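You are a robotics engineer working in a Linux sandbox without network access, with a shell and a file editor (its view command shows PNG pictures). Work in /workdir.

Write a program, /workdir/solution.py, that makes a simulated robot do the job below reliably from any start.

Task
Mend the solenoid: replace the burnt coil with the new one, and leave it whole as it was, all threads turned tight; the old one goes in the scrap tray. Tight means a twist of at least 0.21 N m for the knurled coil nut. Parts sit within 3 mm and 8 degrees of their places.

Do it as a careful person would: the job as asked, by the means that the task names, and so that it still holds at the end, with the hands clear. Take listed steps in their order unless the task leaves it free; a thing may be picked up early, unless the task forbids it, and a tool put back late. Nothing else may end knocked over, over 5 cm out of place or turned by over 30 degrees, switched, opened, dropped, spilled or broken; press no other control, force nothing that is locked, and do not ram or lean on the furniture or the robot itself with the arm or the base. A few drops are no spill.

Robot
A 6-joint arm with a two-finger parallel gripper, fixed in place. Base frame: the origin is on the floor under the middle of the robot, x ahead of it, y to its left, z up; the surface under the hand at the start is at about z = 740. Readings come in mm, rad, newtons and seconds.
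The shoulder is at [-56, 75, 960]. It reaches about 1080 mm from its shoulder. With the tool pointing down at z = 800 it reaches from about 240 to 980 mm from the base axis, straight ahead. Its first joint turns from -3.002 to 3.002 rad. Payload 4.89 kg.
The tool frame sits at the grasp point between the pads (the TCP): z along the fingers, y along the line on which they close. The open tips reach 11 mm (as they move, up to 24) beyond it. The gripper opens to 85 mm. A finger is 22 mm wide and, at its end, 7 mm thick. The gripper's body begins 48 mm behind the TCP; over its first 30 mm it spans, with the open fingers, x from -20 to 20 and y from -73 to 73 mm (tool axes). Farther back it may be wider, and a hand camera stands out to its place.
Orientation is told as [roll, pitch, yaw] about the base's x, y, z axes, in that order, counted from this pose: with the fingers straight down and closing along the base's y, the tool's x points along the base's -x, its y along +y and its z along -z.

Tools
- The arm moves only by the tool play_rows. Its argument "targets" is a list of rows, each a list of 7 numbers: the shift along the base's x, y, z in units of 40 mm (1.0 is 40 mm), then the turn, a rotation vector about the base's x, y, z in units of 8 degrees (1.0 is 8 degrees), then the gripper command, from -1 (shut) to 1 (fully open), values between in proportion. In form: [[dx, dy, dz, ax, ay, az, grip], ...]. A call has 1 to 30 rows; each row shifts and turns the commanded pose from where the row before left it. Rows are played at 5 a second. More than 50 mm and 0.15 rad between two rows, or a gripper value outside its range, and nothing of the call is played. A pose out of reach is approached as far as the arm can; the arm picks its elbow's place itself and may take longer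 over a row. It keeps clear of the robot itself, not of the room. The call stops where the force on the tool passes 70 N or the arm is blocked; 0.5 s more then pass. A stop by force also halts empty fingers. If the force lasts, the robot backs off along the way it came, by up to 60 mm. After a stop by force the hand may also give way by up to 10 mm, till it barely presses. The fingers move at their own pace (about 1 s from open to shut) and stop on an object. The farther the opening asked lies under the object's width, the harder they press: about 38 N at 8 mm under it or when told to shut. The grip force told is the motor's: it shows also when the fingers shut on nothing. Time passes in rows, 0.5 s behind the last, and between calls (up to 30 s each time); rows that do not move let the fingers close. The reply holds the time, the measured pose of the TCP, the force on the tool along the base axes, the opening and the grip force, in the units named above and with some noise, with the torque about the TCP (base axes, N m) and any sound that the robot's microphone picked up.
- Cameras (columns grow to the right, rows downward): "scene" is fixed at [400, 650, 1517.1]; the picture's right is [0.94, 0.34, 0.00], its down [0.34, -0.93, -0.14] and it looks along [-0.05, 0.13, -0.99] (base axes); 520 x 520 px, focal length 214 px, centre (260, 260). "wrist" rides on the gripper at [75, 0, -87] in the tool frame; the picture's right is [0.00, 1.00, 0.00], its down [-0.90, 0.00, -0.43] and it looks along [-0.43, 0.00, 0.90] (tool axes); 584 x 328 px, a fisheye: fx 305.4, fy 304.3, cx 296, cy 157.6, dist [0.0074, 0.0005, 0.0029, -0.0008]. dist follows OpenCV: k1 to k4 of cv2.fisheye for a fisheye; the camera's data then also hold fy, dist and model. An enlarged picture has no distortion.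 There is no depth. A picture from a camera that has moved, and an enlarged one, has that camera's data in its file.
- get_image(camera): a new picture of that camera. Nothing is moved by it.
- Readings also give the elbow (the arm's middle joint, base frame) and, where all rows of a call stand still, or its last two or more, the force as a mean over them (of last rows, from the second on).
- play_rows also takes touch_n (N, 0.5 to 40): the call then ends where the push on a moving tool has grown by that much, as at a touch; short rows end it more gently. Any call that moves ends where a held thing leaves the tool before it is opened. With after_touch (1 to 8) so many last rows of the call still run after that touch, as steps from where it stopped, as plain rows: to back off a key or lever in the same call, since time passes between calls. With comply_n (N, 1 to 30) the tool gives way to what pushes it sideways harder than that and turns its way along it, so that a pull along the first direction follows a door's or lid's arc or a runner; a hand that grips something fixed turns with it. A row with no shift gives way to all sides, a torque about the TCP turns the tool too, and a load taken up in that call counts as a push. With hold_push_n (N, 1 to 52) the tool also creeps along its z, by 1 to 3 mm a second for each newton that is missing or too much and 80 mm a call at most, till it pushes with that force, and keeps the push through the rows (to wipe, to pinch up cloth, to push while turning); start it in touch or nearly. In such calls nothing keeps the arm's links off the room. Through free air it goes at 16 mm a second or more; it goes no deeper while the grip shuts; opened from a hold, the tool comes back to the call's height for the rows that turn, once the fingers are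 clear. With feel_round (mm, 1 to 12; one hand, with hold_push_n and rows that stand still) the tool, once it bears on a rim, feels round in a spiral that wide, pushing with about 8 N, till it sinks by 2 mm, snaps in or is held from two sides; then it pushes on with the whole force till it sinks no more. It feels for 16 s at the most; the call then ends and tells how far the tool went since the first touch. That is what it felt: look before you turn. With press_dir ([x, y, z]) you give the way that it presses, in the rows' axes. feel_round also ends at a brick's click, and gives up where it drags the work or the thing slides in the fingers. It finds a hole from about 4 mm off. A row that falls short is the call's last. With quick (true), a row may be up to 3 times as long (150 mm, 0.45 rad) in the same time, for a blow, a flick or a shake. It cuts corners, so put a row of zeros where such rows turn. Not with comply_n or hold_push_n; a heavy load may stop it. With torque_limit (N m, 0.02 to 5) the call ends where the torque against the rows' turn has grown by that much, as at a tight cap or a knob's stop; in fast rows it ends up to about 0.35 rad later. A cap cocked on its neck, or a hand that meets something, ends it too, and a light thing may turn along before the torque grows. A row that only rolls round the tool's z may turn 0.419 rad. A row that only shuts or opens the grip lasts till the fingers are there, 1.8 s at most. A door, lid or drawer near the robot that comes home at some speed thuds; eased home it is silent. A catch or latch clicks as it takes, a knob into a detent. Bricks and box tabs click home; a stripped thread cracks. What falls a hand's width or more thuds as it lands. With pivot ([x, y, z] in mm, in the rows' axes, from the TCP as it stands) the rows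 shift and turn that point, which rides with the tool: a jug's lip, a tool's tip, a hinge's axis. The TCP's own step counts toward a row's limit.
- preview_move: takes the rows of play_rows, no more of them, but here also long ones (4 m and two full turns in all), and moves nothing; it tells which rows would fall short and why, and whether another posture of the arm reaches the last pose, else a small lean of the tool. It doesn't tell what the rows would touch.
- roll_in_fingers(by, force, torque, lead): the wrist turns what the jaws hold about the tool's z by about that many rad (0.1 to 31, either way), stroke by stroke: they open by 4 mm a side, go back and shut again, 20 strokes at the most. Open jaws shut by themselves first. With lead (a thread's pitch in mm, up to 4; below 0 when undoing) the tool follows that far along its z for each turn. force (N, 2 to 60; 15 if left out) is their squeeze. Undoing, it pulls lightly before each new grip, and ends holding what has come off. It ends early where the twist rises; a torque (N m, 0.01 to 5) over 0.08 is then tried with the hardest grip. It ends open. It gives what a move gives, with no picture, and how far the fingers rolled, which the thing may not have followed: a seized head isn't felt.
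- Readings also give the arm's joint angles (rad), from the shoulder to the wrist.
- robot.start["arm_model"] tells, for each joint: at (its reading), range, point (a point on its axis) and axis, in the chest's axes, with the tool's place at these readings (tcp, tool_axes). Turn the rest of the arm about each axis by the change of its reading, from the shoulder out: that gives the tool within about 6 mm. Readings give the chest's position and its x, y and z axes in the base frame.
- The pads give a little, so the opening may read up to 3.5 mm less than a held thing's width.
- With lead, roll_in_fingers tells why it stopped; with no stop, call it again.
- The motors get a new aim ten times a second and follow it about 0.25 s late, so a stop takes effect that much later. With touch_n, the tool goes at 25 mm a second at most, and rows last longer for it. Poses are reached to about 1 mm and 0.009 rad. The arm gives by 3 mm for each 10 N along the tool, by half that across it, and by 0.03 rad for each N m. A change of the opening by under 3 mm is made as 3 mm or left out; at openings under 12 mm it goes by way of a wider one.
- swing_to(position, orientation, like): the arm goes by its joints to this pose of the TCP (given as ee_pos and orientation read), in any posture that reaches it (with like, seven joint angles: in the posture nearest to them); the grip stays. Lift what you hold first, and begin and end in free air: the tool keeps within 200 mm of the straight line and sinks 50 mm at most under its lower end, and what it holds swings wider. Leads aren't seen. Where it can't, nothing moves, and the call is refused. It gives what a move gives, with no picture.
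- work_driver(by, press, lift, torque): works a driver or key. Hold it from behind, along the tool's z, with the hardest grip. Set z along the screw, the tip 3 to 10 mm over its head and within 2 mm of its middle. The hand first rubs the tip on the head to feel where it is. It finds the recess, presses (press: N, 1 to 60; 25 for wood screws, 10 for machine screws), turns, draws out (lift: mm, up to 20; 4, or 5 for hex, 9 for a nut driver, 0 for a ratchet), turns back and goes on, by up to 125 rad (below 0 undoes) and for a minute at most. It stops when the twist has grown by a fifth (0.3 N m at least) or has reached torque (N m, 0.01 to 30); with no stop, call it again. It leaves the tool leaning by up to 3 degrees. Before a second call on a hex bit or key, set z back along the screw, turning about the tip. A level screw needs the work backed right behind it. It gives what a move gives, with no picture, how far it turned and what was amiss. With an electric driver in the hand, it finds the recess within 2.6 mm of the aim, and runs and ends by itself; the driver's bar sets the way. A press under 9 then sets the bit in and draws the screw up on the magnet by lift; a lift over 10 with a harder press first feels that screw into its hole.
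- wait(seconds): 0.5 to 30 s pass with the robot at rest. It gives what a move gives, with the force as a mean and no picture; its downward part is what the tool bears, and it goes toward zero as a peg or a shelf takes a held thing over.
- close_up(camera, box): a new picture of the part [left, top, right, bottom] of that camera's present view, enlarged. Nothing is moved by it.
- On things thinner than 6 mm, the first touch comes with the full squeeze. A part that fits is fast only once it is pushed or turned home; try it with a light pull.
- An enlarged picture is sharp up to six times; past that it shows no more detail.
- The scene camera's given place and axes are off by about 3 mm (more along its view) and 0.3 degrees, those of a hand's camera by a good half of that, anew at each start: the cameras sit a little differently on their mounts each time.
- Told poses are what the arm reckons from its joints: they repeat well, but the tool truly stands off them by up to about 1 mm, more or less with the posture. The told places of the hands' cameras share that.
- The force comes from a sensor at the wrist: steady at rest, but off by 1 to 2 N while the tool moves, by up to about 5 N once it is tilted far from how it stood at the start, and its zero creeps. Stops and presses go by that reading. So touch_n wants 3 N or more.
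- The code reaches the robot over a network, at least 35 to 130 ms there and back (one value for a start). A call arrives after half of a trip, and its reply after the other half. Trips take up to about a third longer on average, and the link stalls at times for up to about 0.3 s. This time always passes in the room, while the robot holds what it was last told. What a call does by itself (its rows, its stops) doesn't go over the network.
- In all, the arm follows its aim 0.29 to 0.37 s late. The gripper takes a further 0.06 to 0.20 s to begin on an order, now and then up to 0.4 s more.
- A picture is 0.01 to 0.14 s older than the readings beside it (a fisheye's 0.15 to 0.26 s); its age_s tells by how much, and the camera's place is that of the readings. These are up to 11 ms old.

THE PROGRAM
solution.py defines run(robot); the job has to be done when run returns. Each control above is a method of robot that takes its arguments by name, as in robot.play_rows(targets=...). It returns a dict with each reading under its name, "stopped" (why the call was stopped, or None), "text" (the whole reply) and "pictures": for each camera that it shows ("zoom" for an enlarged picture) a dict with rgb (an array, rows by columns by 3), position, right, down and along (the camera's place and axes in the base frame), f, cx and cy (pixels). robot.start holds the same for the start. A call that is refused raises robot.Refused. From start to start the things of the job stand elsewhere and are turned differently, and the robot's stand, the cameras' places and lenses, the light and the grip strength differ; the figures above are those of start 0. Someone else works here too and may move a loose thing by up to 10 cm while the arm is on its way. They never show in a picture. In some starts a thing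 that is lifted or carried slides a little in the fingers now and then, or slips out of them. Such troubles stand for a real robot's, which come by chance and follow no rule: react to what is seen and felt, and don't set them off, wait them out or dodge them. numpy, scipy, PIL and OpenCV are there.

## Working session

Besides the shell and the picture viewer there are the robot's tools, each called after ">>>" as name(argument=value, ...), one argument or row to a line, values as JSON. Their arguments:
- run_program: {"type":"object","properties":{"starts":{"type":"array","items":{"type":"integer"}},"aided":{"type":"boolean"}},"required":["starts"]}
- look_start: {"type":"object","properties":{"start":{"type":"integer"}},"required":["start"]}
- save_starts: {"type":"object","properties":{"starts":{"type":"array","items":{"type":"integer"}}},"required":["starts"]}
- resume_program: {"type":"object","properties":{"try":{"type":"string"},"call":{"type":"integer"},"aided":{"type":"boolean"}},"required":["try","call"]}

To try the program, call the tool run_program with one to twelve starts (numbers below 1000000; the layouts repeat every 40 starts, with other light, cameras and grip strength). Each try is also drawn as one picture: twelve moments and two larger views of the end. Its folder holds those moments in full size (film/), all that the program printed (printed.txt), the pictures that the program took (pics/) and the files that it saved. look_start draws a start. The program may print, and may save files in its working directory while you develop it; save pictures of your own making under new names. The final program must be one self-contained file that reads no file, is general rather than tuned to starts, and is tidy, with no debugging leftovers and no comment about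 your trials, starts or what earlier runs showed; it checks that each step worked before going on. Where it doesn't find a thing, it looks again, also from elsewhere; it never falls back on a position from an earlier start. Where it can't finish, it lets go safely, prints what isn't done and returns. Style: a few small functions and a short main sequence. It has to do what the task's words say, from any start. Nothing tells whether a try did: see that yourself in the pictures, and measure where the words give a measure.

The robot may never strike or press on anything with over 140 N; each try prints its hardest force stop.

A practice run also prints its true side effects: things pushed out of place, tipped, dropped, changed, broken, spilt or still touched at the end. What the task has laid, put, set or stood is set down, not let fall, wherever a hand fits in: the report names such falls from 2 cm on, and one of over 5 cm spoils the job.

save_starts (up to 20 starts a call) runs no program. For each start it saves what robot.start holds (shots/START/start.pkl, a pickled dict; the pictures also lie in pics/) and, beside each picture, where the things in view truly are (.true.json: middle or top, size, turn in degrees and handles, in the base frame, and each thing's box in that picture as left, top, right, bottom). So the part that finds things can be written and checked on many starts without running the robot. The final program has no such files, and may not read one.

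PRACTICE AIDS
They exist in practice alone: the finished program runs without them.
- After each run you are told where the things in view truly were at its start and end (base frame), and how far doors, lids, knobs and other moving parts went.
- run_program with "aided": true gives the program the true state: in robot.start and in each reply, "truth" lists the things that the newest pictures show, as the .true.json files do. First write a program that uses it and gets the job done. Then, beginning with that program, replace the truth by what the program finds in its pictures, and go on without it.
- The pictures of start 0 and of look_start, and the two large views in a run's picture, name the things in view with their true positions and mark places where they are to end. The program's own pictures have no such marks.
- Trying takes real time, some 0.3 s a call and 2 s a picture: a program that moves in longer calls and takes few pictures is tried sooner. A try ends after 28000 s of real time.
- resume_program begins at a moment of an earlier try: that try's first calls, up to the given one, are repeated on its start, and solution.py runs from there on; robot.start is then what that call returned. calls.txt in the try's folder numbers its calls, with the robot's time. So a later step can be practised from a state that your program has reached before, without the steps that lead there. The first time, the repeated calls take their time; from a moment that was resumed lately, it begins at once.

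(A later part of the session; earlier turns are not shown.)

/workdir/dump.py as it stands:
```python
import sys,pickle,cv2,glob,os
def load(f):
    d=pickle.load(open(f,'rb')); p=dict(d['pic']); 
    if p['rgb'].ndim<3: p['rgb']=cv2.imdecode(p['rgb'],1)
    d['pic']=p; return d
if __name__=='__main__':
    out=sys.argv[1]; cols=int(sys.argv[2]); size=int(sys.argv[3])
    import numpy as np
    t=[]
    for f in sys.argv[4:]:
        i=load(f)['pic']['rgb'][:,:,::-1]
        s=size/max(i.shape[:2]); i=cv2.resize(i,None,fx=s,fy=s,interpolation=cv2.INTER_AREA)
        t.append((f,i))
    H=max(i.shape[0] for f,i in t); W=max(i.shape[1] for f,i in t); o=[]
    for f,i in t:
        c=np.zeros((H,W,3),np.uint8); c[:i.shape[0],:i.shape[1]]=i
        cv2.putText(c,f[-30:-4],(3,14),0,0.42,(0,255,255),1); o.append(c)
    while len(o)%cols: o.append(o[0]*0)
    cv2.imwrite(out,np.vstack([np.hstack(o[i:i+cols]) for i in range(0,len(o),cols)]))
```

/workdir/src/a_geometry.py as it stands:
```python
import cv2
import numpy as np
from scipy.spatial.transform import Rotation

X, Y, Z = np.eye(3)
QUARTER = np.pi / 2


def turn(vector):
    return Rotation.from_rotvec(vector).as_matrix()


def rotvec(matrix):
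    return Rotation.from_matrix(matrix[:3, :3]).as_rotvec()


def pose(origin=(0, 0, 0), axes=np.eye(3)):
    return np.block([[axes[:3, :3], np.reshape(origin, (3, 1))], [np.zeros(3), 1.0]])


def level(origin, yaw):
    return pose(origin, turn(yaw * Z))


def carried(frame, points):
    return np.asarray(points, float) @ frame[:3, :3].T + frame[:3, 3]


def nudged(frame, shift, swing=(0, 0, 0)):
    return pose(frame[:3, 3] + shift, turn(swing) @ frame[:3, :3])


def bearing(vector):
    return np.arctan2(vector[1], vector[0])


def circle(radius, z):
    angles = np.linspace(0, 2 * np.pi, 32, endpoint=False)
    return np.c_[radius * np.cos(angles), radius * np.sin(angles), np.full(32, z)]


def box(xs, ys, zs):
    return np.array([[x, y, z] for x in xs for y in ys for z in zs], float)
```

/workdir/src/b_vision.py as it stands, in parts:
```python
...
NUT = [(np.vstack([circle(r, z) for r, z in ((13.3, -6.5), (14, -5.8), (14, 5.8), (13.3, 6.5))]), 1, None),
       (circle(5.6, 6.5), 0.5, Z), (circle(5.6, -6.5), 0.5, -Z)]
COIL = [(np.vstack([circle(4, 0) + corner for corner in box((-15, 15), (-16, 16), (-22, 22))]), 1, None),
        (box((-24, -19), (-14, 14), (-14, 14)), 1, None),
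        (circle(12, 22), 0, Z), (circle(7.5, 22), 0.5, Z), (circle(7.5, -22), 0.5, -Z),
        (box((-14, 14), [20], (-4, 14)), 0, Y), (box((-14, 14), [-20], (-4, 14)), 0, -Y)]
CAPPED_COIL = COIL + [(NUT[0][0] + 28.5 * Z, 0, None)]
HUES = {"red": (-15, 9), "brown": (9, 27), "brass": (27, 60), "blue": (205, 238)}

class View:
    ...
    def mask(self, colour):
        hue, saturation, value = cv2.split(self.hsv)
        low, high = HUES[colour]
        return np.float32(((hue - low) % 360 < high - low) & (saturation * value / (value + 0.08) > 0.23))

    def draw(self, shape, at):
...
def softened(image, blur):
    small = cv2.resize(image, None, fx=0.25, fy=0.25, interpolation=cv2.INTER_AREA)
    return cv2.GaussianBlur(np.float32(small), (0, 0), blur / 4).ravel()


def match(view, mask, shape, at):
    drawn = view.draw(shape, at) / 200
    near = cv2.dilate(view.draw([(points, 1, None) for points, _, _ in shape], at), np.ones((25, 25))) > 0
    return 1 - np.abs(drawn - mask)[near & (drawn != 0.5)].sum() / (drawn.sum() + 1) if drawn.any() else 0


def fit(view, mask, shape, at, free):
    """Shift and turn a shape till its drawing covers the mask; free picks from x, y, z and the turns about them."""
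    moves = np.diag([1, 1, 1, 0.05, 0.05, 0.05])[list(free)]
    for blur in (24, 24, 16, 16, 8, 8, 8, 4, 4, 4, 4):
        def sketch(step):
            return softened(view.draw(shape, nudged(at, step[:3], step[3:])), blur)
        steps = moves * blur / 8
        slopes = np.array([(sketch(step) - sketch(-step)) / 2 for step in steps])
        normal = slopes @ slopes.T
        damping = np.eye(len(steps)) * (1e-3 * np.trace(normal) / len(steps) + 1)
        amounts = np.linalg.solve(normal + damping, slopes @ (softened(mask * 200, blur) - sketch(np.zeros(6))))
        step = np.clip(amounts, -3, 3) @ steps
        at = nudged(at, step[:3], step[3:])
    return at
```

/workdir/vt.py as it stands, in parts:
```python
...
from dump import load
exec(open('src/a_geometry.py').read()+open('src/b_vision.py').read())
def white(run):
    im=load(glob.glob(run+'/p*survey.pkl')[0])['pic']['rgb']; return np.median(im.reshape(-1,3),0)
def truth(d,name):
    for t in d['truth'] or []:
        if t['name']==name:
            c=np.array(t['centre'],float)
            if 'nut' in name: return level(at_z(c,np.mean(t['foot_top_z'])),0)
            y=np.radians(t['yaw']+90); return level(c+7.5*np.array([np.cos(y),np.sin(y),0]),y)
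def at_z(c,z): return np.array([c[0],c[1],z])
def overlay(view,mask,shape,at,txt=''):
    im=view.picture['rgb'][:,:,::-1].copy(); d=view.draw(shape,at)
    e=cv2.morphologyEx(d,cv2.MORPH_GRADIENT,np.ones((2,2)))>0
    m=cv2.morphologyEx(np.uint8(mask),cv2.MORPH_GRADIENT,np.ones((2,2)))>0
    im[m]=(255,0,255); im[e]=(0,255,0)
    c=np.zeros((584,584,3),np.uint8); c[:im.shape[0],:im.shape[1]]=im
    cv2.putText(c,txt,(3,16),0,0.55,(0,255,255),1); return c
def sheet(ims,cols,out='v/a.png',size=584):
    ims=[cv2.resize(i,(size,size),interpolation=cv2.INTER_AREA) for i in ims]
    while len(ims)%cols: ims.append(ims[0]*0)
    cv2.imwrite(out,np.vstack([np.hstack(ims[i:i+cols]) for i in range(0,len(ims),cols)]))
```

View /workdir/v/a.png

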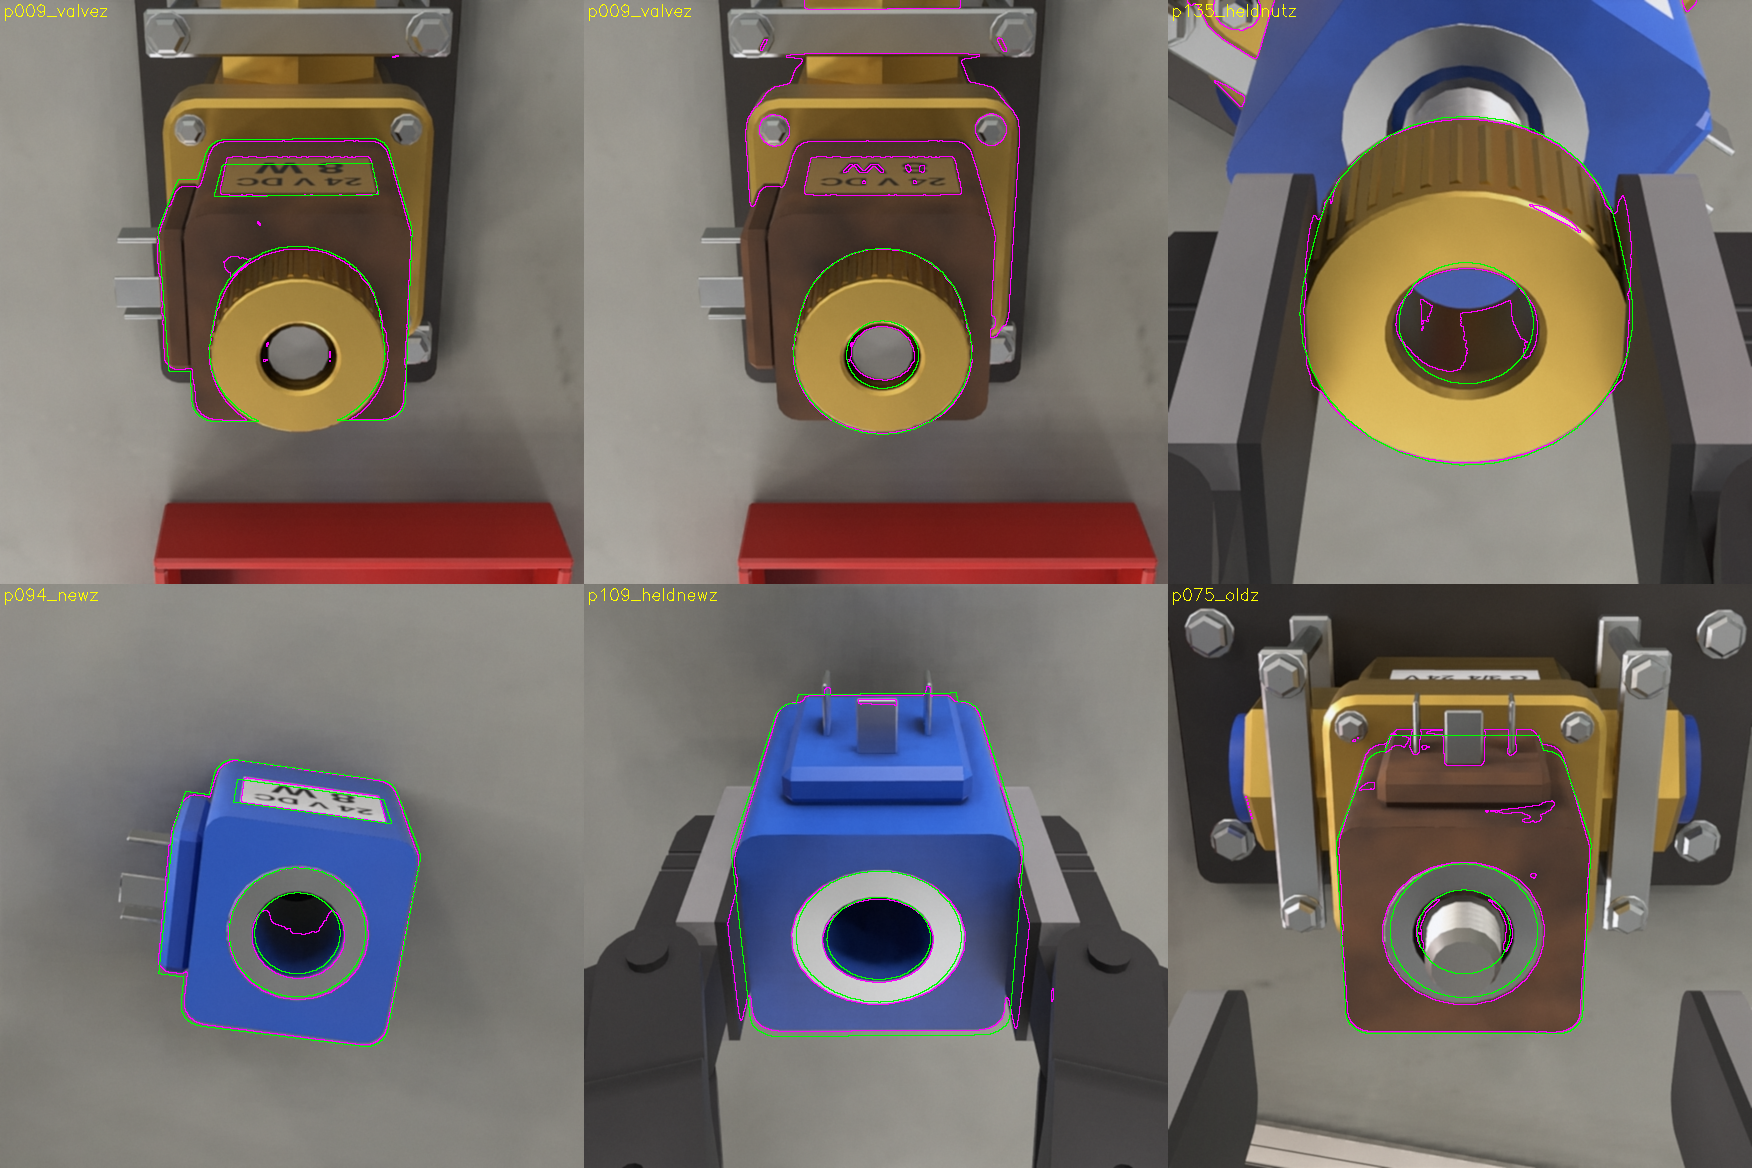

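```bash
cd /workdir; cat > t2.py <<'E'
from vt import *
runs=[r for r in sorted(glob.glob('runs/0[01][92]_start*')) if glob.glob(r+'/p*survey.pkl')]
# chroma statistics inside the drawn part and in a band outside it
import collections
st=collections.defaultdict(list)
for run in runs:
    w=white(run)
    for tag,name,col,shape in [('valvez','burnt coil','brown',CAPPED_COIL),('oldz','burnt coil','brown',COIL),('oldtrayz','burnt coil','brown',COIL),('valvez','knurled coil nut','brass',NUT),('heldnutz','knurled coil nut','brass',NUT),('nutz','knurled coil nut','brass',NUT),('loosez','knurled coil nut','brass',NUT),('newz','new coil','blue',COIL),('heldnewz','new coil','blue',COIL),('seatedz','new coil','blue',COIL)]:
        for f in sorted(glob.glob(f'{run}/p*_{tag}.pkl')):
            d=load(f); v=View(d['pic'],w); m=v.mask(col); t=truth(d,name)
            if t is None: continue
            at=fit(v,m,shape,t,range(3 if shape is NUT else 6)); dr=v.draw(shape,at)
            ins=cv2.erode(np.uint8(dr==200),np.ones((11,11)))>0
            out=(cv2.dilate(np.uint8(dr>0),np.ones((31,31)))>0)&~(cv2.dilate(np.uint8(dr>0),np.ones((7,7)))>0)
            h,s,val=cv2.split(v.hsv); h=(h+30)%360-30; lo,hi=HUES[col]; inh=(h>lo)&(h<hi)
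            st[tag,col].append(np.r_[np.percentile(h[ins],[2,98]),np.percentile((s*val)[ins],[2,5]),np.percentile(s[ins],[2,5]),np.percentile((s*val*inh)[out],[90,97]),np.percentile((s*inh)[out],[90,97])])
np.set_printoptions(precision=2,suppress=True,linewidth=200)
print('hue2 hue98 chroma2 chroma5 sat2 sat5 | out chroma90 97 sat90 97')
for k,x in st.items(): print(k,len(x)); print('  min',np.min(x,0)); print('  max',np.max(x,0))
E
python3 t2.py
```

```text
hue2 hue98 chroma2 chroma5 sat2 sat5 | out chroma90 97 sat90 97
('valvez', 'brown') 27
  min [ 8.65 21.03  0.01  0.08  0.02  0.24  0.    0.    0.    0.  ]
  max [ 17.96 238.1    0.14   0.16   0.3    0.33   0.     0.02   0.     0.06]
('oldz', 'brown') 7
  min [12.8  21.39  0.04  0.09  0.06  0.25  0.    0.    0.    0.  ]
  max [17.24 23.83  0.06  0.12  0.11  0.28  0.    0.04  0.    0.06]
('oldtrayz', 'brown') 7
  min [11.67 20.76  0.08  0.11  0.23  0.27  0.    0.1   0.    0.27]
  max [14.47 21.85  0.1   0.15  0.24  0.29  0.    0.14  0.    0.28]
('valvez', 'brass') 27
  min [29.78 42.42  0.24  0.26  0.35  0.51  0.    0.    0.    0.  ]
  max [34.43 50.13  0.41  0.48  0.55  0.58  0.02  0.02  0.02  0.03]
('heldnutz', 'brass') 14
  min [27.92 43.13  0.15  0.26  0.24  0.25  0.03  0.08  0.07  0.16]
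  max [35.86 59.1   0.25  0.39  0.52  0.56  0.16  0.32  0.24  0.34]
('nutz', 'brass') 12
  min [38.04 42.99  0.25  0.31  0.38  0.48  0.    0.    0.    0.  ]
  max [39.13 46.1   0.35  0.43  0.42  0.51  0.02  0.02  0.03  0.04]
('newz', 'blue') 21
  min [221.   226.34   0.19   0.3    0.29   0.48   0.05   0.07   0.08   0.12]
  max [223.62 228.64   0.71   0.75   0.6    0.62   0.13   0.15   0.15   0.23]
('heldnewz', 'blue') 12
  min [221.59 227.25   0.16   0.21   0.26   0.4    0.1    0.14   0.16   0.29]
  max [223.64 229.93   0.28   0.37   0.42   0.57   0.14   0.68   0.27   0.67]
('seatedz', 'blue') 6
  min [222.4  227.12   0.25   0.46   0.34   0.58   0.07   0.1    0.11   0.16]
  max [222.87 227.42   0.37   0.62   0.39   0.63   0.1    0.15   0.14   0.19]
('loosez', 'brass') 3
  min [34.96 43.64  0.11  0.16  0.22  0.3   0.    0.02  0.    0.06]
  max [36.14 49.28  0.17  0.21  0.25  0.33  0.02  0.12  0.02  0.2 ]
```

```bash
cd /workdir; python3 - <<'E'
import re
s=open('src/b_vision.py').read()
s=s.replace('HUES = {"red": (-15, 9), "brown": (9, 27), "brass": (27, 60), "blue": (205, 238)}','COLOURS = {"red": (-15, 8, 0.2), "brown": (8, 27, 0.06), "brass": (27, 62, 0.17), "blue": (210, 237, 0.2)}')
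s=s.replace('''        low, high = HUES[colour]
        return np.float32(((hue - low) % 360 < high - low) & (saturation * value / (value + 0.08) > 0.23))''','''        low, high, chroma = COLOURS[colour]
        return np.float32(((hue - low) % 360 < high - low) & (saturation > 0.18) & (saturation * value > chroma))''')
open('src/b_vision.py','w').write(s)
E
cat > t3.py <<'E'
from vt import *
runs=[r for r in sorted(glob.glob('runs/0[01][92]_start*')) if glob.glob(r+'/p*survey.pkl')]
names='hx hy rc ch bx by bz0 bz1 ring rz lw lz0 lz1 bch'.split()
P=np.array([19,20,4,1,24,14,-14,14,12,22,14,-4,14,1.])
def coil(P,cap=False):
    hx,hy,rc,ch,bx,by,bz0,bz1,ring,rz,lw,lz0,lz1,bch=P
    body=np.vstack([circle(r,0)+c for r,z in ((rc,22-ch),(rc-ch,22)) for c in box((-hx+rc,hx-rc),(-hy+rc,hy-rc),(-z,z))])
    s=[(body,1,None),(np.vstack([box((-bx+bch,-19),(-by,by),(bz0,bz1)),box([-bx],(-by+bch,by-bch),(bz0+bch,bz1-bch))]),1,None),(circle(ring,rz),0,Z),(circle(7.5,22),.5,Z),(circle(7.5,-22),.5,-Z),
       (box((-lw,lw),[hy],(lz0,lz1)),0,Y),(box((-lw,lw),[-hy],(lz0,lz1)),0,-Y)]
    return s+[(NUT[0][0]+28.5*Z,0,None)] if cap else s
data=[]
for run in runs:
    w=white(run)
    for tag,name,col,cap,sl in [('valvez','burnt coil','brown',1,slice(1,2)),('newz','new coil','blue',0,slice(0,3)),('heldnewz','new coil','blue',0,slice(0,1))]:
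        for f in sorted(glob.glob(f'{run}/p*_{tag}.pkl'))[sl]:
            d=load(f); v=View(d['pic'],w); m=v.mask(col); t=truth(d,name)
            if t is not None: data.append([v,softened(m*200,4),m,cap,t,(0,1,2,3,4,5) if 'held' in tag else (0,1,2,5),t])
print(len(data))
for it in range(6):
    for x in data: x[4]=fit(x[0],x[2],coil(P,x[3]),x[4],x[5])
    A=np.zeros((len(P),)*2); b=np.zeros(len(P)); c=0
    for v,seen,m,cap,at,free,t in data:
        sk=lambda P,a=at: softened(v.draw(coil(P,cap),a),4)
        J=np.array([(sk(P+e*.3)-sk(P-e*.3))/.6 for e in np.eye(len(P))])
        K=np.array([(sk(P,nudged(at,s[:3],s[3:]))-sk(P,nudged(at,-s[:3],-s[3:]))) for s in np.diag([.3,.3,.3,.015,.015,.015])[list(free)]])
        J=J-(J@K.T)@np.linalg.solve(K@K.T,K); r=seen-sk(P); A+=J@J.T; b+=J@r; c+=r@r
    A[1,1]+=1e12
    P=P+np.linalg.solve(A+np.eye(len(P))*1e5,b)
    print(round(c/1e6),dict(zip(names,np.round(P,2).tolist())))
print(np.round([x[4][2,3]-x[6][2,3] for x in data],1))
E
python3 t3.py
```

```text
36
181 {'hx': 18.79, 'hy': 20.0, 'rc': 4.4, 'ch': 1.73, 'bx': 24.34, 'by': 13.51, 'bz0': -13.78, 'bz1': 13.6, 'ring': 12.49, 'rz': 20.49, 'lw': 13.39, 'lz0': -6.94, 'lz1': 12.33, 'bch': 0.75}
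142 {'hx': 18.81, 'hy': 20.0, 'rc': 4.47, 'ch': 1.76, 'bx': 24.5, 'by': 13.53, 'bz0': -13.08, 'bz1': 13.42, 'ring': 12.52, 'rz': 20.46, 'lw': 13.35, 'lz0': -8.28, 'lz1': 11.79, 'bch': 0.7}
140 {'hx': 18.81, 'hy': 20.0, 'rc': 4.47, 'ch': 1.75, 'bx': 24.59, 'by': 13.58, 'bz0': -12.75, 'bz1': 13.27, 'ring': 12.52, 'rz': 20.46, 'lw': 13.36, 'lz0': -8.59, 'lz1': 11.6, 'bch': 0.78}
140 {'hx': 18.82, 'hy': 20.0, 'rc': 4.48, 'ch': 1.73, 'bx': 24.57, 'by': 13.57, 'bz0': -12.7, 'bz1': 13.2, 'ring': 12.53, 'rz': 20.47, 'lw': 13.37, 'lz0': -8.71, 'lz1': 11.48, 'bch': 0.7}
140 {'hx': 18.81, 'hy': 20.0, 'rc': 4.43, 'ch': 1.69, 'bx': 24.64, 'by': 13.59, 'bz0': -12.52, 'bz1': 13.12, 'ring': 12.53, 'rz': 20.48, 'lw': 13.39, 'lz0': -8.89, 'lz1': 11.44, 'bch': 0.74}
140 {'hx': 18.82, 'hy': 20.0, 'rc': 4.41, 'ch': 1.68, 'bx': 24.63, 'by': 13.6, 'bz0': -12.58, 'bz1': 13.12, 'ring': 12.54, 'rz': 20.48, 'lw': 13.41, 'lz0': -9.0, 'lz1': 11.42, 'bch': 0.69}
[ 1.7  5.3  4.3  3.   1.9  3.8  7.5  5.4  4.9  4.2  3.4  5.9  5.6  4.9
  4.1  2.9  5.9  5.6  4.8  3.   3.3  5.5  4.9  4.6  2.9  1.5 -1.4  1.
 -0.4 -0.9  3.4  6.1  4.8  4.4  3.1  5.4]
```

```bash
cd /workdir; python3 - <<'E'
s=open('src/b_vision.py').read()
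s=s.replace('''        low, high, chroma = COLOURS[colour]
        return np.float32(((hue - low) % 360 < high - low) & (saturation > 0.18) & (saturation * value > chroma))''','''        low, high, least = COLOURS[colour]
        chroma = saturation * value * ((hue - low) % 360 < high - low) * (saturation > 0.18)
        return np.float32(chroma > np.maximum(least, 0.5 * cv2.dilate(chroma, np.ones((7, 7)))))''')
open('src/b_vision.py','w').write(s)
E
sed -i "s/('valvez','burnt coil','brown',1,slice(1,2)),//" t3.py; python3 t3.py
```

```text
27
175 {'hx': 18.98, 'hy': 20.0, 'rc': 4.58, 'ch': 2.17, 'bx': 24.21, 'by': 13.93, 'bz0': -14.07, 'bz1': 13.24, 'ring': 12.7, 'rz': 20.46, 'lw': 13.39, 'lz0': -5.64, 'lz1': 12.36, 'bch': 0.93}
134 {'hx': 19.01, 'hy': 20.0, 'rc': 4.65, 'ch': 2.28, 'bx': 24.34, 'by': 13.96, 'bz0': -13.74, 'bz1': 12.73, 'ring': 12.78, 'rz': 20.27, 'lw': 13.17, 'lz0': -6.75, 'lz1': 11.54, 'bch': 0.91}
133 {'hx': 19.01, 'hy': 20.0, 'rc': 4.63, 'ch': 2.31, 'bx': 24.44, 'by': 14.05, 'bz0': -13.63, 'bz1': 12.48, 'ring': 12.79, 'rz': 20.22, 'lw': 13.17, 'lz0': -7.44, 'lz1': 11.02, 'bch': 1.06}
132 {'hx': 19.02, 'hy': 20.0, 'rc': 4.59, 'ch': 2.27, 'bx': 24.51, 'by': 14.07, 'bz0': -13.53, 'bz1': 12.36, 'ring': 12.8, 'rz': 20.24, 'lw': 13.2, 'lz0': -7.9, 'lz1': 10.72, 'bch': 1.09}
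132 {'hx': 19.02, 'hy': 20.0, 'rc': 4.57, 'ch': 2.27, 'bx': 24.54, 'by': 14.1, 'bz0': -13.52, 'bz1': 12.29, 'ring': 12.8, 'rz': 20.22, 'lw': 13.18, 'lz0': -8.14, 'lz1': 10.49, 'bch': 1.13}
132 {'hx': 19.02, 'hy': 20.0, 'rc': 4.5, 'ch': 2.23, 'bx': 24.56, 'by': 14.1, 'bz0': -13.52, 'bz1': 12.27, 'ring': 12.81, 'rz': 20.24, 'lw': 13.22, 'lz0': -8.24, 'lz1': 10.35, 'bch': 1.09}
[ 4.1  2.7  2.5  1.6  6.   4.1  4.5  4.2  3.7  3.7  3.8  3.8  5.2  3.9
  3.7  2.8  3.9  3.1  3.6  2.7  0.9 -1.4 -1.2  5.3  3.8  3.8  3.1]
```

```bash
cd /workdir; cat > t4.py <<'E'
from vt import *
np.set_printoptions(precision=2,suppress=True,linewidth=200)
runs=[r for r in sorted(glob.glob('runs/0[01][92]_start*')) if glob.glob(r+'/p*survey.pkl')]
u=np.array([1,1,0])/2**.5; vv=np.array([-1,1,0])/2**.5
for run in runs:
    w=white(run); print(run)
    for tag in ('valvez','nutz','heldnutz','loosez'):
        for f in sorted(glob.glob(f'{run}/p*_{tag}.pkl')):
            d=load(f); v=View(d['pic'],w); m=v.mask('brass'); t=truth(d,'knurled coil nut')
            if t is None: continue
            if tag=='valvez': c=t[:3,3]; t[:3,3]=(np.round((c@u-10)/50)*50+10)*u+np.round(c@vv/50)*50*vv+860.5*Z
            at=fit(v,m,NUT,t,range(3)); a2=fit(v,m,NUT,t,range(2)); R=Rotation.from_euler('xyz',d['ori']).as_matrix()
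            print('  ',tag,(at[:3,3]-t[:3,3])@R,(a2[:3,3]-t[:3,3])@R,round(np.linalg.norm(v.origin-t[:3,3])),round(match(v,m,NUT,at),3))
E
python3 t4.py
```

```text
runs/009_start11
   valvez [-1.83 -1.95  1.47] [-1.06 -1.99  0.  ] 161 0.965
   valvez [ 0.43 -1.6   1.25] [ 1.11 -1.59  0.  ] 160 0.963
   valvez [-2.3   0.06  1.2 ] [-1.69  0.05  0.  ] 160 0.971
   nutz [-0.29  0.57  0.31] [-0.16  0.57  0.  ] 177 0.956
   nutz [-0.46  0.79  0.5 ] [-0.22  0.79  0.  ] 168 0.958
   heldnutz [ 0.81  0.84 -0.89] [0.2  0.85 0.  ] 132 0.941
   heldnutz [ 0.63  0.88 -0.92] [-0.01  0.9   0.  ] 131 0.918
runs/009_start4
   valvez [-3.73  1.5   3.87] [-1.77  1.52  0.  ] 161 0.96
   valvez [-4.62  1.03  3.5 ] [-2.86  1.06  0.01] 161 0.972
   valvez [-3.25  0.51  3.69] [-1.35  0.51  0.  ] 161 0.963
   nutz [-3.43 -0.21  2.51] [-2.35 -0.19 -0.01] 176 0.953
   nutz [-3.28 -0.28  2.53] [-2.1  -0.27 -0.  ] 168 0.956
   heldnutz [-2.48  0.11  1.31] [-1.62  0.13 -0.  ] 130 0.936
   heldnutz [-2.21  0.1   1.09] [-1.45  0.1  -0.  ] 131 0.911
runs/009_start9
   valvez [ 0.84 -0.66  3.3 ] [ 2.62 -0.66  0.01] 160 0.96
   valvez [0.62 1.28 2.86] [ 2.13  1.28 -0.  ] 160 0.965
   valvez [-1.08 -1.21  2.97] [ 0.5 -1.2 -0. ] 161 0.97
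   nutz [-0.81 -0.12  2.03] [ 0.1  -0.12  0.  ] 177 0.955
   nutz [-0.71 -0.28  1.63] [ 0.09 -0.27 -0.  ] 169 0.956
   heldnutz [-0.22 -0.9   1.01] [ 0.46 -0.9  -0.  ] 132 0.942
   heldnutz [-0.22 -1.09  0.77] [ 0.32 -1.09  0.  ] 132 0.927
runs/012_start1
   valvez [-0.4   0.06  3.55] [ 1.49  0.07 -0.  ] 161 0.958
   valvez [-0.47  0.73  2.96] [1.09 0.75 0.  ] 161 0.967
   valvez [-1.36  0.01  3.32] [ 0.38  0.02 -0.  ] 161 0.967
   nutz [-1.02  0.04  1.88] [-0.17  0.04  0.  ] 177 0.952
   nutz [-1.14  0.2   1.93] [-0.2   0.21 -0.  ] 168 0.954
   heldnutz [-0.2   0.69  0.32] [ 0.03  0.68 -0.  ] 131 0.947
   heldnutz [-0.53  0.64  0.73] [-0.02  0.65  0.  ] 131 0.923
   loosez [ 6.86 -0.44 -5.73] [ 3.35 -0.35 -0.01] 152 0.867
runs/012_start2
   valvez [-3.06 -1.58  3.29] [-1.34 -1.6  -0.01] 161 0.962
   valvez [-0.54 -0.35  2.83] [ 0.95 -0.35 -0.  ] 160 0.963
   valvez [-3.92  0.54  3.05] [-2.38  0.53  0.  ] 160 0.973
   nutz [-2.2   1.52  2.01] [-1.28  1.52  0.  ] 178 0.956
   nutz [-2.08  1.49  2.09] [-1.09  1.49  0.  ] 169 0.957
   heldnutz [-2.06  1.97  0.22] [-1.91  1.96  0.01] 131 0.95
   heldnutz [-2.1   2.16  0.92] [-1.49  2.17  0.  ] 132 0.931
   loosez [ 2.26 -2.19 -3.03] [ 0.36 -2.06  0.01] 152 0.878
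runs/012_start3
   valvez [-1.49 -0.19  1.14] [-0.9 -0.2  0. ] 162 0.96
   valvez [-0.65 -1.66  0.85] [-0.19 -1.65  0.  ] 161 0.971
   valvez [0.03 0.05 0.87] [0.48 0.03 0.  ] 161 0.965
runs/012_start5
   valvez [-0.39  1.52 -1.61] [-1.22  1.51  0.  ] 160 0.959
   valvez [ 0.72  0.2  -1.82] [-0.24  0.18  0.  ] 161 0.967
   valvez [ 1.16  2.8  -1.94] [ 0.15  2.75 -0.  ] 160 0.97
   nutz [ 2.04  2.6  -2.61] [0.82 2.58 0.  ] 178 0.951
   heldnutz [ 3.28  2.28 -4.15] [ 0.41  2.23 -0.  ] 131 0.942
runs/012_start6
   valvez [-2.7  -1.35  3.39] [-0.93 -1.39  0.  ] 161 0.963
   valvez [-0.14 -0.2   3.3 ] [ 1.62 -0.2   0.  ] 161 0.969
   valvez [-4.31  0.99  3.31] [-2.64  1.02  0.  ] 161 0.972
   nutz [-2.8   2.23  2.27] [-1.74  2.26  0.02] 168 0.959
   heldnutz [-1.56  2.46  0.3 ] [-1.35  2.46  0.  ] 132 0.928
   heldnutz [-1.88  1.95  0.75] [-1.37  1.95  0.  ] 130 0.928
   loosez [ 2.64 -1.81 -3.29] [ 0.72 -1.74 -0.01] 151 0.905
runs/012_start7
   valvez [-2.49 -0.11  5.06] [ 0.17 -0.13 -0.  ] 161 0.959
   valvez [-2.37 -1.56  4.71] [ 0.07 -1.6  -0.  ] 161 0.969
   valvez [-0.81 -0.21  4.76] [ 1.68 -0.24 -0.01] 161 0.964
   heldnutz [ 0.85 -0.39  2.78] [ 2.75 -0.44  0.  ] 130 0.942
```

```bash
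cd /workdir; cat > t5.py <<'E'
from vt import *
ims=[]
for f in ['012_start1/p142_loosez','012_start2/p142_loosez','012_start1/p135_heldnutz','012_start1/p128_nutz','012_start1/p006_valvez']+[glob.glob('runs/009_start4/*donez.pkl')[0][5:-4]]:
    run='runs/'+f.split('/')[0]; w=white(run)
    d=load(f'runs/{f}.pkl'); v=View(d['pic'],w); m=v.mask('brass'); t=truth(d,'knurled coil nut')
    at=fit(v,m,NUT,t,range(3)); ims.append(overlay(v,m,NUT,at,f))
sheet(ims,3)
E
python3 t5.py
```

```text
(no output)
```

View /workdir/v/a.png

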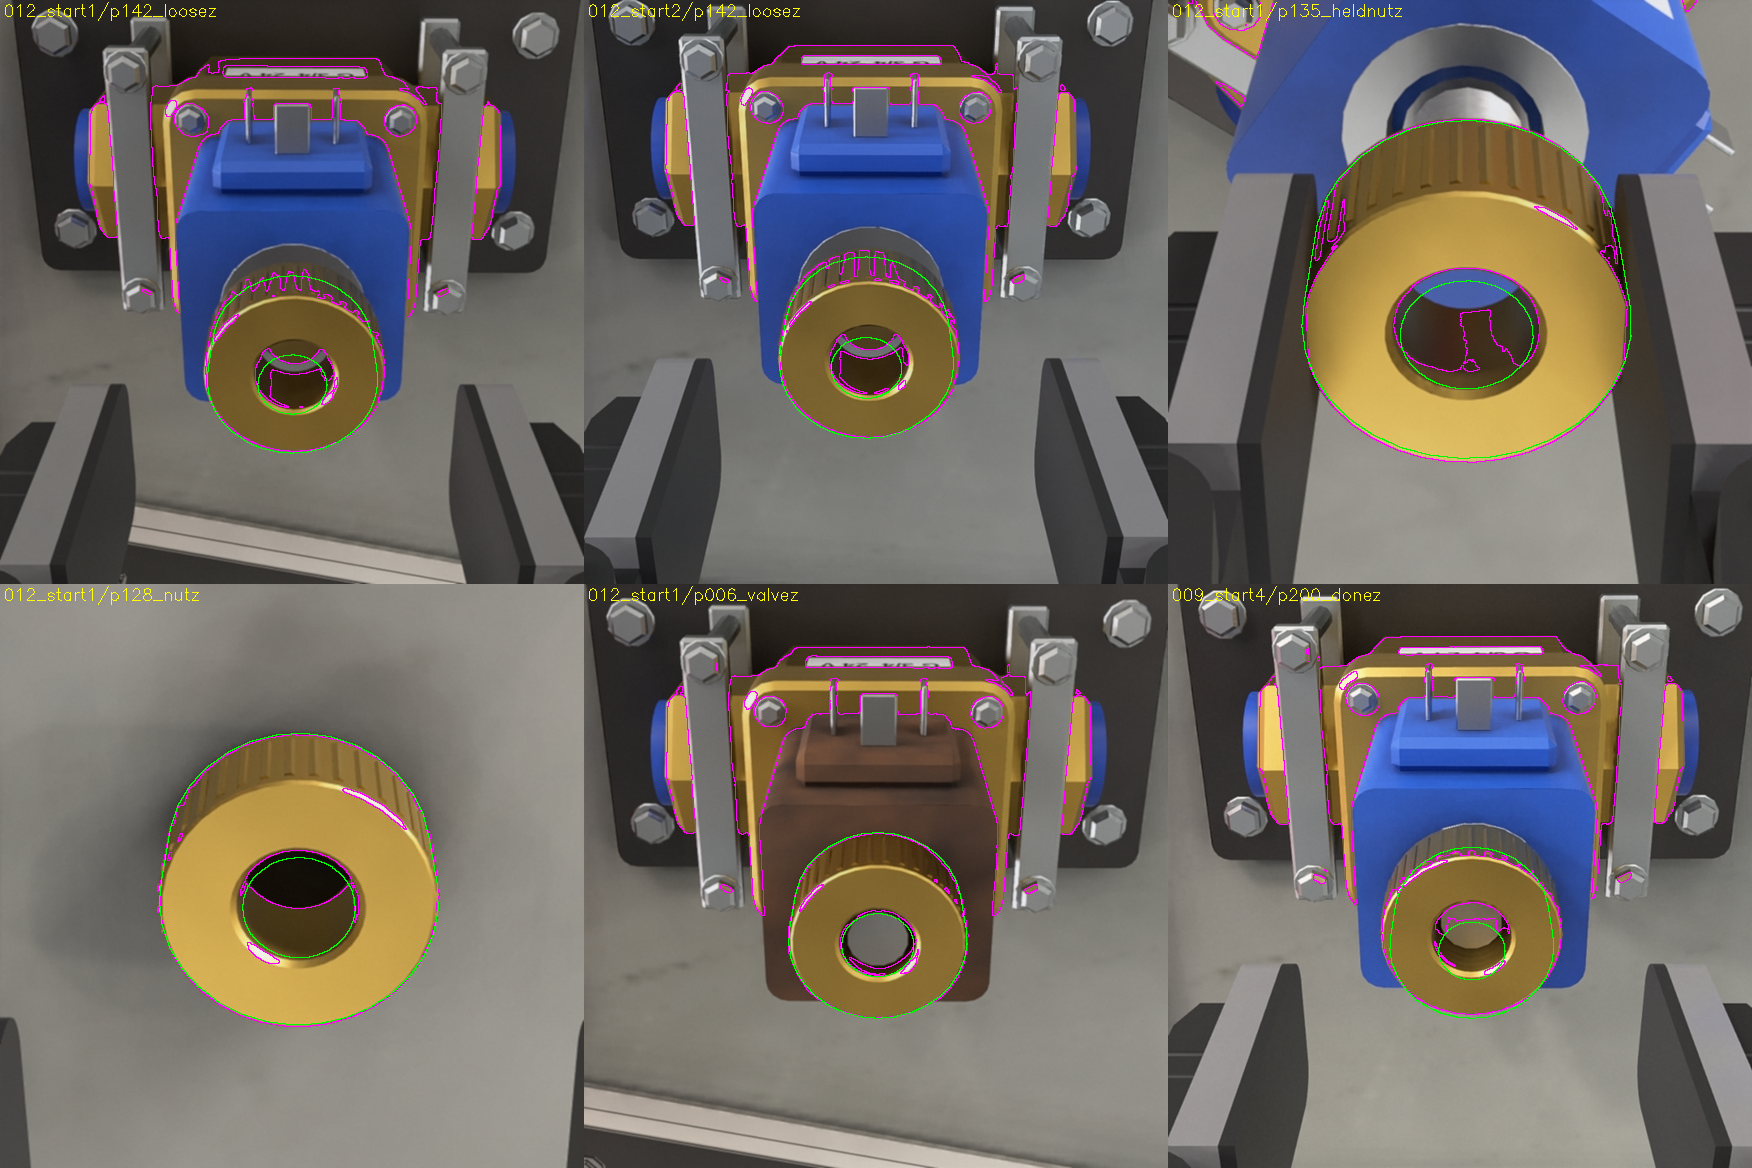

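```bash
cd /workdir; python3 - <<'E'
s=open('src/b_vision.py').read()
a=s.index('NUT = ['); b=s.index('COLOURS =')
s=s[:a]+'''NUT = [(np.vstack([circle(14, -6), circle(14, 5.7)]), 0.5, None),
       (np.vstack([circle(14, 5.7), circle(13.3, 6.5)]), 1, Z), (circle(6.4, 6.5), 0.5, Z),
       (np.vstack([circle(14, -5.7), circle(13.3, -6.5)]), 1, -Z), (circle(6.4, -6.5), 0.5, -Z)]
COIL = [(np.vstack([circle(4, 0) + corner for corner in box((-15, 15), (-16, 16), (-22, 22))]), 1, None),
        (box((-24, -19), (-14, 14), (-14, 14)), 1, None),
        (circle(12.5, 22), 0, Z), (circle(7.5, 22), 0.5, Z), (circle(7.5, -22), 0.5, -Z),
        (box((-13, 13), [20], (-7, 12)), 0, Y), (box((-13, 13), [-20], (-7, 12)), 0, -Y)]
CAPPED_COIL = COIL + [(NUT[0][0] + 28.5 * Z, 0, None)]
'''+s[b:]
open('src/b_vision.py','w').write(s)
E
cat >> vt.py <<'E'
np.set_printoptions(precision=2,suppress=True,linewidth=200)
runs=[r for r in sorted(glob.glob('runs/0[01][92]_start*')) if glob.glob(r+'/p*survey.pkl')]
U=np.array([1,1,0])/2**.5; VV=np.array([-1,1,0])/2**.5
def grid(c): return (np.round((c@U-10)/50)*50+10)*U+np.round(c@VV/50)*50*VV
def hand(d): return Rotation.from_euler('xyz',d['ori']).as_matrix()
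def calib(run,shape=None):
    w=white(run); ms=[]
    for f in sorted(glob.glob(f'{run}/p*_valvez.pkl'))[1:3]:
        d=load(f); v=View(d['pic'],w); t=truth(d,'knurled coil nut'); t[:3,3]=grid(t[:3,3])+860.5*Z
        ms.append((fit(v,v.mask('brass'),shape or NUT,t,range(3))[:3,3],hand(d)))
    ax=at_z((ms[0][0]+ms[1][0])/2,860.5)
    return w,np.mean([(ax-m)@R for m,R in ms],0),ax-t[:3,3]
def view(f,cal):
    d=load(f); return d,View(d['pic'],cal[0],hand(d)@cal[1])
E
cat > t4.py <<'E'
from vt import *
for name,shape in (('half',NUT),('full',[(NUT[0][0],1,None)]+NUT[1:])):
  import collections; st=collections.defaultdict(list)
  for run in runs:
    cal=calib(run,shape); st['world'].append(cal[2]); st['cam'].append(cal[1])
    for tag in ('valvez','nutz','heldnutz','loosez','donez'):
        for f in sorted(glob.glob(f'{run}/p*_{tag}.pkl'))[:1 if tag=='valvez' else 9]:
            d,v=view(f,cal); m=v.mask('brass'); t=truth(d,'knurled coil nut')
            if t is None: continue
            if tag in('valvez','loosez','donez'): t[:2,3]=grid(t[:3,3])[:2]
            t[:3,3]+=cal[2]
            at=fit(v,m,shape,nudged(t,[2,-2,2]),range(3)); a2=fit(v,m,shape,nudged(t,[2,-2,0]),range(2));a3=fit(v,m,shape,nudged(t,[0,0,3]),[2]); R=hand(d)
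            st[tag].append(np.r_[(at[:3,3]-t[:3,3])@R,((a2[:3,3]-t[:3,3])@R)[:2],a3[2,3]-t[2,3],match(v,m,shape,at)])
  print(name)
  for k,x in st.items(): print(' ',k,len(x),np.mean(x,0),'sd',np.std(x,0))
E
python3 t4.py
```

```text
half
  world 9 [ 0.14 -0.57  0.  ] sd [0.93 0.86 0.  ]
  cam 9 [ 3.61 -0.07 -5.65] sd [1.28 0.72 1.81]
  valvez 9 [-0.22  0.16  0.45  0.04  0.16  0.08  0.98] sd [0.18 0.19 0.11 0.17 0.19 0.26 0.  ]
  nutz 12 [ 1.13 -0.05 -1.09  0.55 -0.06  0.82  0.98] sd [0.45 0.22 0.29 0.45 0.22 0.78 0.  ]
  heldnutz 14 [ 2.65  0.11 -4.24 -0.77  0.1  -1.12  0.96] sd [0.45 0.39 0.33 0.5  0.4  0.55 0.  ]
  donez 3 [ 5.54  0.18 -8.66  0.52  0.21  0.22  0.97] sd [0.51 0.06 0.47 0.41 0.07 0.58 0.  ]
  loosez 3 [ 3.94 -0.02 -5.55  0.43 -0.01  0.2   0.98] sd [0.45 0.15 0.53 0.08 0.16 0.11 0.  ]
full
  world 9 [ 0.13 -0.56  0.  ] sd [0.9  0.86 0.  ]
  cam 9 [ 0.96 -0.08 -1.93] sd [1.33 0.76 1.84]
  valvez 9 [-0.18  0.11  0.43  0.04  0.11  0.11  0.98] sd [0.14 0.16 0.21 0.17 0.15 0.31 0.  ]
  nutz 12 [ 0.54 -0.02 -0.61  0.25 -0.02  0.41  0.98] sd [0.42 0.23 0.18 0.42 0.23 0.84 0.  ]
  heldnutz 14 [ 1.38  0.12 -2.06 -0.05  0.12 -0.24  0.95] sd [0.42 0.37 0.28 0.44 0.38 0.59 0.01]
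  donez 3 [  8.96   0.01 -13.26   1.17   0.1    0.31   0.84] sd [1.52 0.2  1.9  0.56 0.09 0.41 0.01]
  loosez 3 [ 5.08 -0.26 -6.64  1.07 -0.12  0.92  0.89] sd [1.01 0.16 1.29 0.2  0.14 0.2  0.02]
```

```bash
cd /workdir; python3 - <<'E'
s=open('src/b_vision.py').read()
a=s.index('NUT = ['); b=s.index('COIL = [')
s=s[:a]+'''NUT = [(np.vstack([circle(r, z) for r, z in ((13.4, -6.5), (14.15, -5.8), (14.15, 5.8), (13.4, 6.5))]), 1, None),
       (circle(6.4, 6.5), 0.5, Z), (circle(6.4, -6.5), 0.5, -Z)]
'''+s[b:]
s=s.replace('''        amounts = np.linalg.solve(normal + damping, slopes @ (softened(mask * 200, blur) - sketch(np.zeros(6))))''','''        drawn = view.draw(shape, at)
        amounts = np.linalg.solve(normal + damping, slopes @ softened((mask * 200 - drawn) * (drawn != 100), blur))''')
open('src/b_vision.py','w').write(s)
E
sed -i "s/for name,shape in .*/for name,shape in (('full',NUT),):/" t4.py; python3 t4.py
cat > t3.py <<'E'
from vt import *
names='hx hy rc ch bx by bz0 bz1 ring rz lw lz0 lz1 top bot'.split()
P=np.array([19,20,4,1,24,14,-14,14,12.5,22,13,-7,12,22,-22.])
def coil(P):
    hx,hy,rc,ch,bx,by,bz0,bz1,ring,rz,lw,lz0,lz1,top,bot=P
    body=np.vstack([circle(r,0)+c for r,z in ((rc,ch),(rc-ch,0)) for c in box((-hx+rc,hx-rc),(-hy+rc,hy-rc),(bot+z,top-z))])
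    return [(body,1,None),(box((-bx,-19),(-by,by),(bz0,bz1)),1,None),(circle(ring,rz),0,Z),(circle(7.5,22),.5,Z),(circle(7.5,-22),.5,-Z),
       (box((-lw,lw),[hy],(lz0,lz1)),0,Y),(box((-lw,lw),[-hy],(lz0,lz1)),0,-Y)]
data=[]
for run in runs:
    cal=calib(run)
    for tag in ('newz','heldnewz','seatedz'):
        for f in sorted(glob.glob(f'{run}/p*_{tag}.pkl')):
            d,v=view(f,cal); m=v.mask('blue'); t=truth(d,'new coil')
            if t is not None: t[:3,3]+=cal[2]; data.append([v,m,t,(5,),t,tag,hand(d)])
print(len(data))
for it in range(5):
    for x in data: x[2]=fit(x[0],x[1],coil(P),x[2],(0,1,5))
    A=np.zeros((len(P),)*2); b=np.zeros(len(P)); c=0
    for v,m,at,free,t,tag,R in data:
        sk=lambda P,a=at: softened(v.draw(coil(P),a),4)
        J=np.array([(sk(P+e*.3)-sk(P-e*.3))/.6 for e in np.eye(len(P))])
        at2=pose(t[:3,3]+(at[:3,3]-t[:3,3])@R[:,1]*R[:,1],at); dr=v.draw(coil(P),at2)
        r=softened((m*200-dr)*(dr!=100),4); A+=J@J.T; b+=J@r; c+=r@r
    P=P+np.linalg.solve(A+np.eye(len(P))*1e5,b)
    print(round(c/1e6),dict(zip(names,np.round(P,2).tolist())))
E
python3 t3.py
```

```text
full
  world 9 [ 0.15 -0.55  0.  ] sd [0.92 0.88 0.  ]
  cam 9 [ 0.28 -0.07 -0.71] sd [1.36 0.76 1.88]
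  valvez 9 [-0.17  0.12  0.4   0.05  0.12  0.11  0.98] sd [0.17 0.15 0.15 0.17 0.15 0.3  0.  ]
  nutz 12 [ 0.6  -0.01 -0.8   0.22 -0.01  0.34  0.98] sd [0.39 0.22 0.22 0.44 0.22 0.87 0.  ]
  heldnutz 14 [ 1.34  0.12 -1.7   0.16  0.12  0.07  0.95] sd [0.41 0.36 0.36 0.44 0.37 0.6  0.01]
  donez 3 [  9.16  -0.   -13.54   1.41   0.1    0.57   0.84] sd [1.61 0.19 2.14 0.55 0.1  0.43 0.01]
  loosez 3 [ 5.02 -0.18 -6.53  1.12 -0.08  0.97  0.89] sd [0.74 0.11 0.84 0.27 0.11 0.16 0.01]
39
270 {'hx': 18.99, 'hy': 19.92, 'rc': 4.21, 'ch': 1.06, 'bx': 23.96, 'by': 13.69, 'bz0': -13.07, 'bz1': 15.69, 'ring': 12.85, 'rz': 21.96, 'lw': 13.32, 'lz0': -7.1, 'lz1': 11.82, 'top': 22.71, 'bot': -22.2}
245 {'hx': 18.96, 'hy': 19.92, 'rc': 4.21, 'ch': 1.01, 'bx': 24.1, 'by': 13.6, 'bz0': -12.36, 'bz1': 15.95, 'ring': 12.86, 'rz': 21.96, 'lw': 13.33, 'lz0': -7.09, 'lz1': 11.86, 'top': 22.71, 'bot': -22.2}
244 {'hx': 18.94, 'hy': 19.91, 'rc': 4.17, 'ch': 0.99, 'bx': 24.26, 'by': 13.57, 'bz0': -11.8, 'bz1': 15.84, 'ring': 12.86, 'rz': 21.96, 'lw': 13.39, 'lz0': -7.33, 'lz1': 11.64, 'top': 22.71, 'bot': -22.24}
244 {'hx': 18.92, 'hy': 19.91, 'rc': 4.13, 'ch': 0.83, 'bx': 24.3, 'by': 13.56, 'bz0': -11.62, 'bz1': 15.76, 'ring': 12.86, 'rz': 21.96, 'lw': 13.27, 'lz0': -7.25, 'lz1': 11.66, 'top': 22.61, 'bot': -22.23}
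244 {'hx': 18.9, 'hy': 19.91, 'rc': 4.1, 'ch': 0.77, 'bx': 24.34, 'by': 13.57, 'bz0': -11.46, 'bz1': 15.68, 'ring': 12.86, 'rz': 21.96, 'lw': 13.36, 'lz0': -7.3, 'lz1': 11.64, 'top': 22.55, 'bot': -22.24}
```

```bash
cd /workdir; python3 - <<'E'
s=open('src/b_vision.py').read()
a=s.index('COIL = ['); b=s.index('CAPPED_COIL =')
s=s[:a]+'''COIL = [(np.vstack([circle(4, 0) + corner for corner in box((-15, 15), (-16, 16), (-22, 22))]), 1, None),
        (box((-24.3, -19), (-13.6, 13.6), (-12, 15.7)), 1, None),
        (circle(12.8, 22), 0, Z), (circle(7.5, 22), 0.5, Z), (circle(7.5, -22), 0.5, -Z),
        (box((-13.3, 13.3), [20], (-7, 11.7)), 0, Y), (box((-13.3, 13.3), [-20], (-7, 11.7)), 0, -Y)]
'''+s[b:]
open('src/b_vision.py','w').write(s)
E
cat > t6.py <<'E'
from vt import *
import collections; st=collections.defaultdict(list)
for run in runs:
    cal=calib(run)
    for tag,name,col,shape in [('valvez','burnt coil','brown',CAPPED_COIL),('oldz','burnt coil','brown',COIL),('oldtrayz','burnt coil','brown',COIL),('newz','new coil','blue',COIL),('heldnewz','new coil','blue',COIL),('seatedz','new coil','blue',COIL)]:
        for i,f in enumerate(sorted(glob.glob(f'{run}/p*_{tag}.pkl'))):
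            d,v=view(f,cal); m=v.mask(col); t=truth(d,name)
            if t is None: continue
            if tag in('valvez','oldz','seatedz'): t[:2,3]=grid(t[:3,3])[:2]
            t[:3,3]+=cal[2]; R=hand(d); out=[]
            for free in (range(6),(0,1,5),(0,1,2,5)):
                at=fit(v,m,shape,nudged(t,[2,-2,0],[0,0,.1]),free)
                out+=list(np.r_[(at[:3,3]-t[:3,3])@R,np.degrees(rotvec(at@np.linalg.inv(t)))@R][list(free)])
            st[tag+(str(i) if tag in('valvez',) else '')].append(np.r_[out,match(v,m,shape,at)])
for k,x in st.items(): print(k,len(x),'\n   ',np.mean(x,0),'\n sd',np.std(x,0))
E
python3 t6.py
```

```text
valvez0 9 
    [ 0.88  0.07 -1.38 -0.13 -0.44 -0.03  0.25  0.12  0.06  0.87  0.12 -1.56  0.03  0.92] 
 sd [0.22 0.15 0.18 0.07 0.19 0.1  0.17 0.14 0.11 0.17 0.14 0.09 0.14 0.  ]
valvez1 9 
    [ 0.04 -0.   -0.53  0.13  0.06  0.2  -0.13 -0.04  0.16  0.04 -0.04 -0.51  0.16  0.93] 
 sd [0.07 0.06 0.28 0.14 0.14 0.13 0.05 0.02 0.1  0.08 0.02 0.27 0.11 0.  ]
valvez2 9 
    [ 0.2   0.04 -0.63 -0.12  0.09 -0.29 -0.01  0.07 -0.27  0.2   0.07 -0.59 -0.22  0.93] 
 sd [0.14 0.06 0.18 0.11 0.17 0.07 0.1  0.03 0.12 0.14 0.03 0.11 0.08 0.  ]
oldz 7 
    [ 0.91  0.01 -1.26 -0.2  -1.05 -0.05  0.05  0.07  0.04  0.84  0.07 -1.57  0.05  0.93] 
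 sd [0.15 0.15 0.21 0.08 0.13 0.12 0.14 0.15 0.12 0.13 0.15 0.24 0.06 0.  ]
oldtrayz 7 
    [ 1.67  0.22 -1.64  0.22 -2.45  0.34  0.32  0.14  0.19  1.43  0.15 -2.27  0.24  0.92] 
 sd [0.37 0.37 0.27 0.31 0.5  0.31 0.2  0.35 0.14 0.29 0.35 0.27 0.2  0.01]
newz 21 
    [ 0.26  0.29 -0.36 -0.07  0.01 -0.16  0.12  0.31 -0.14  0.27  0.31 -0.37 -0.1   0.95] 
 sd [0.55 0.35 0.42 0.24 0.29 0.44 0.54 0.37 0.36 0.55 0.36 0.45 0.35 0.01]
heldnewz 12 
    [ 0.43  0.28 -0.49  0.02 -0.2   0.08 -0.01  0.27  0.04  0.39  0.27 -0.5   0.06  0.95] 
 sd [0.41 0.36 0.42 0.15 0.3  0.44 0.52 0.37 0.48 0.43 0.38 0.42 0.48 0.01]
seatedz 6 
    [ 0.8   0.09 -0.94 -0.16 -0.57  0.07  0.2   0.14  0.12  0.71  0.14 -1.    0.09  0.96] 
 sd [0.43 0.22 0.19 0.07 0.1  0.31 0.44 0.22 0.3  0.42 0.22 0.14 0.27 0.  ]
```

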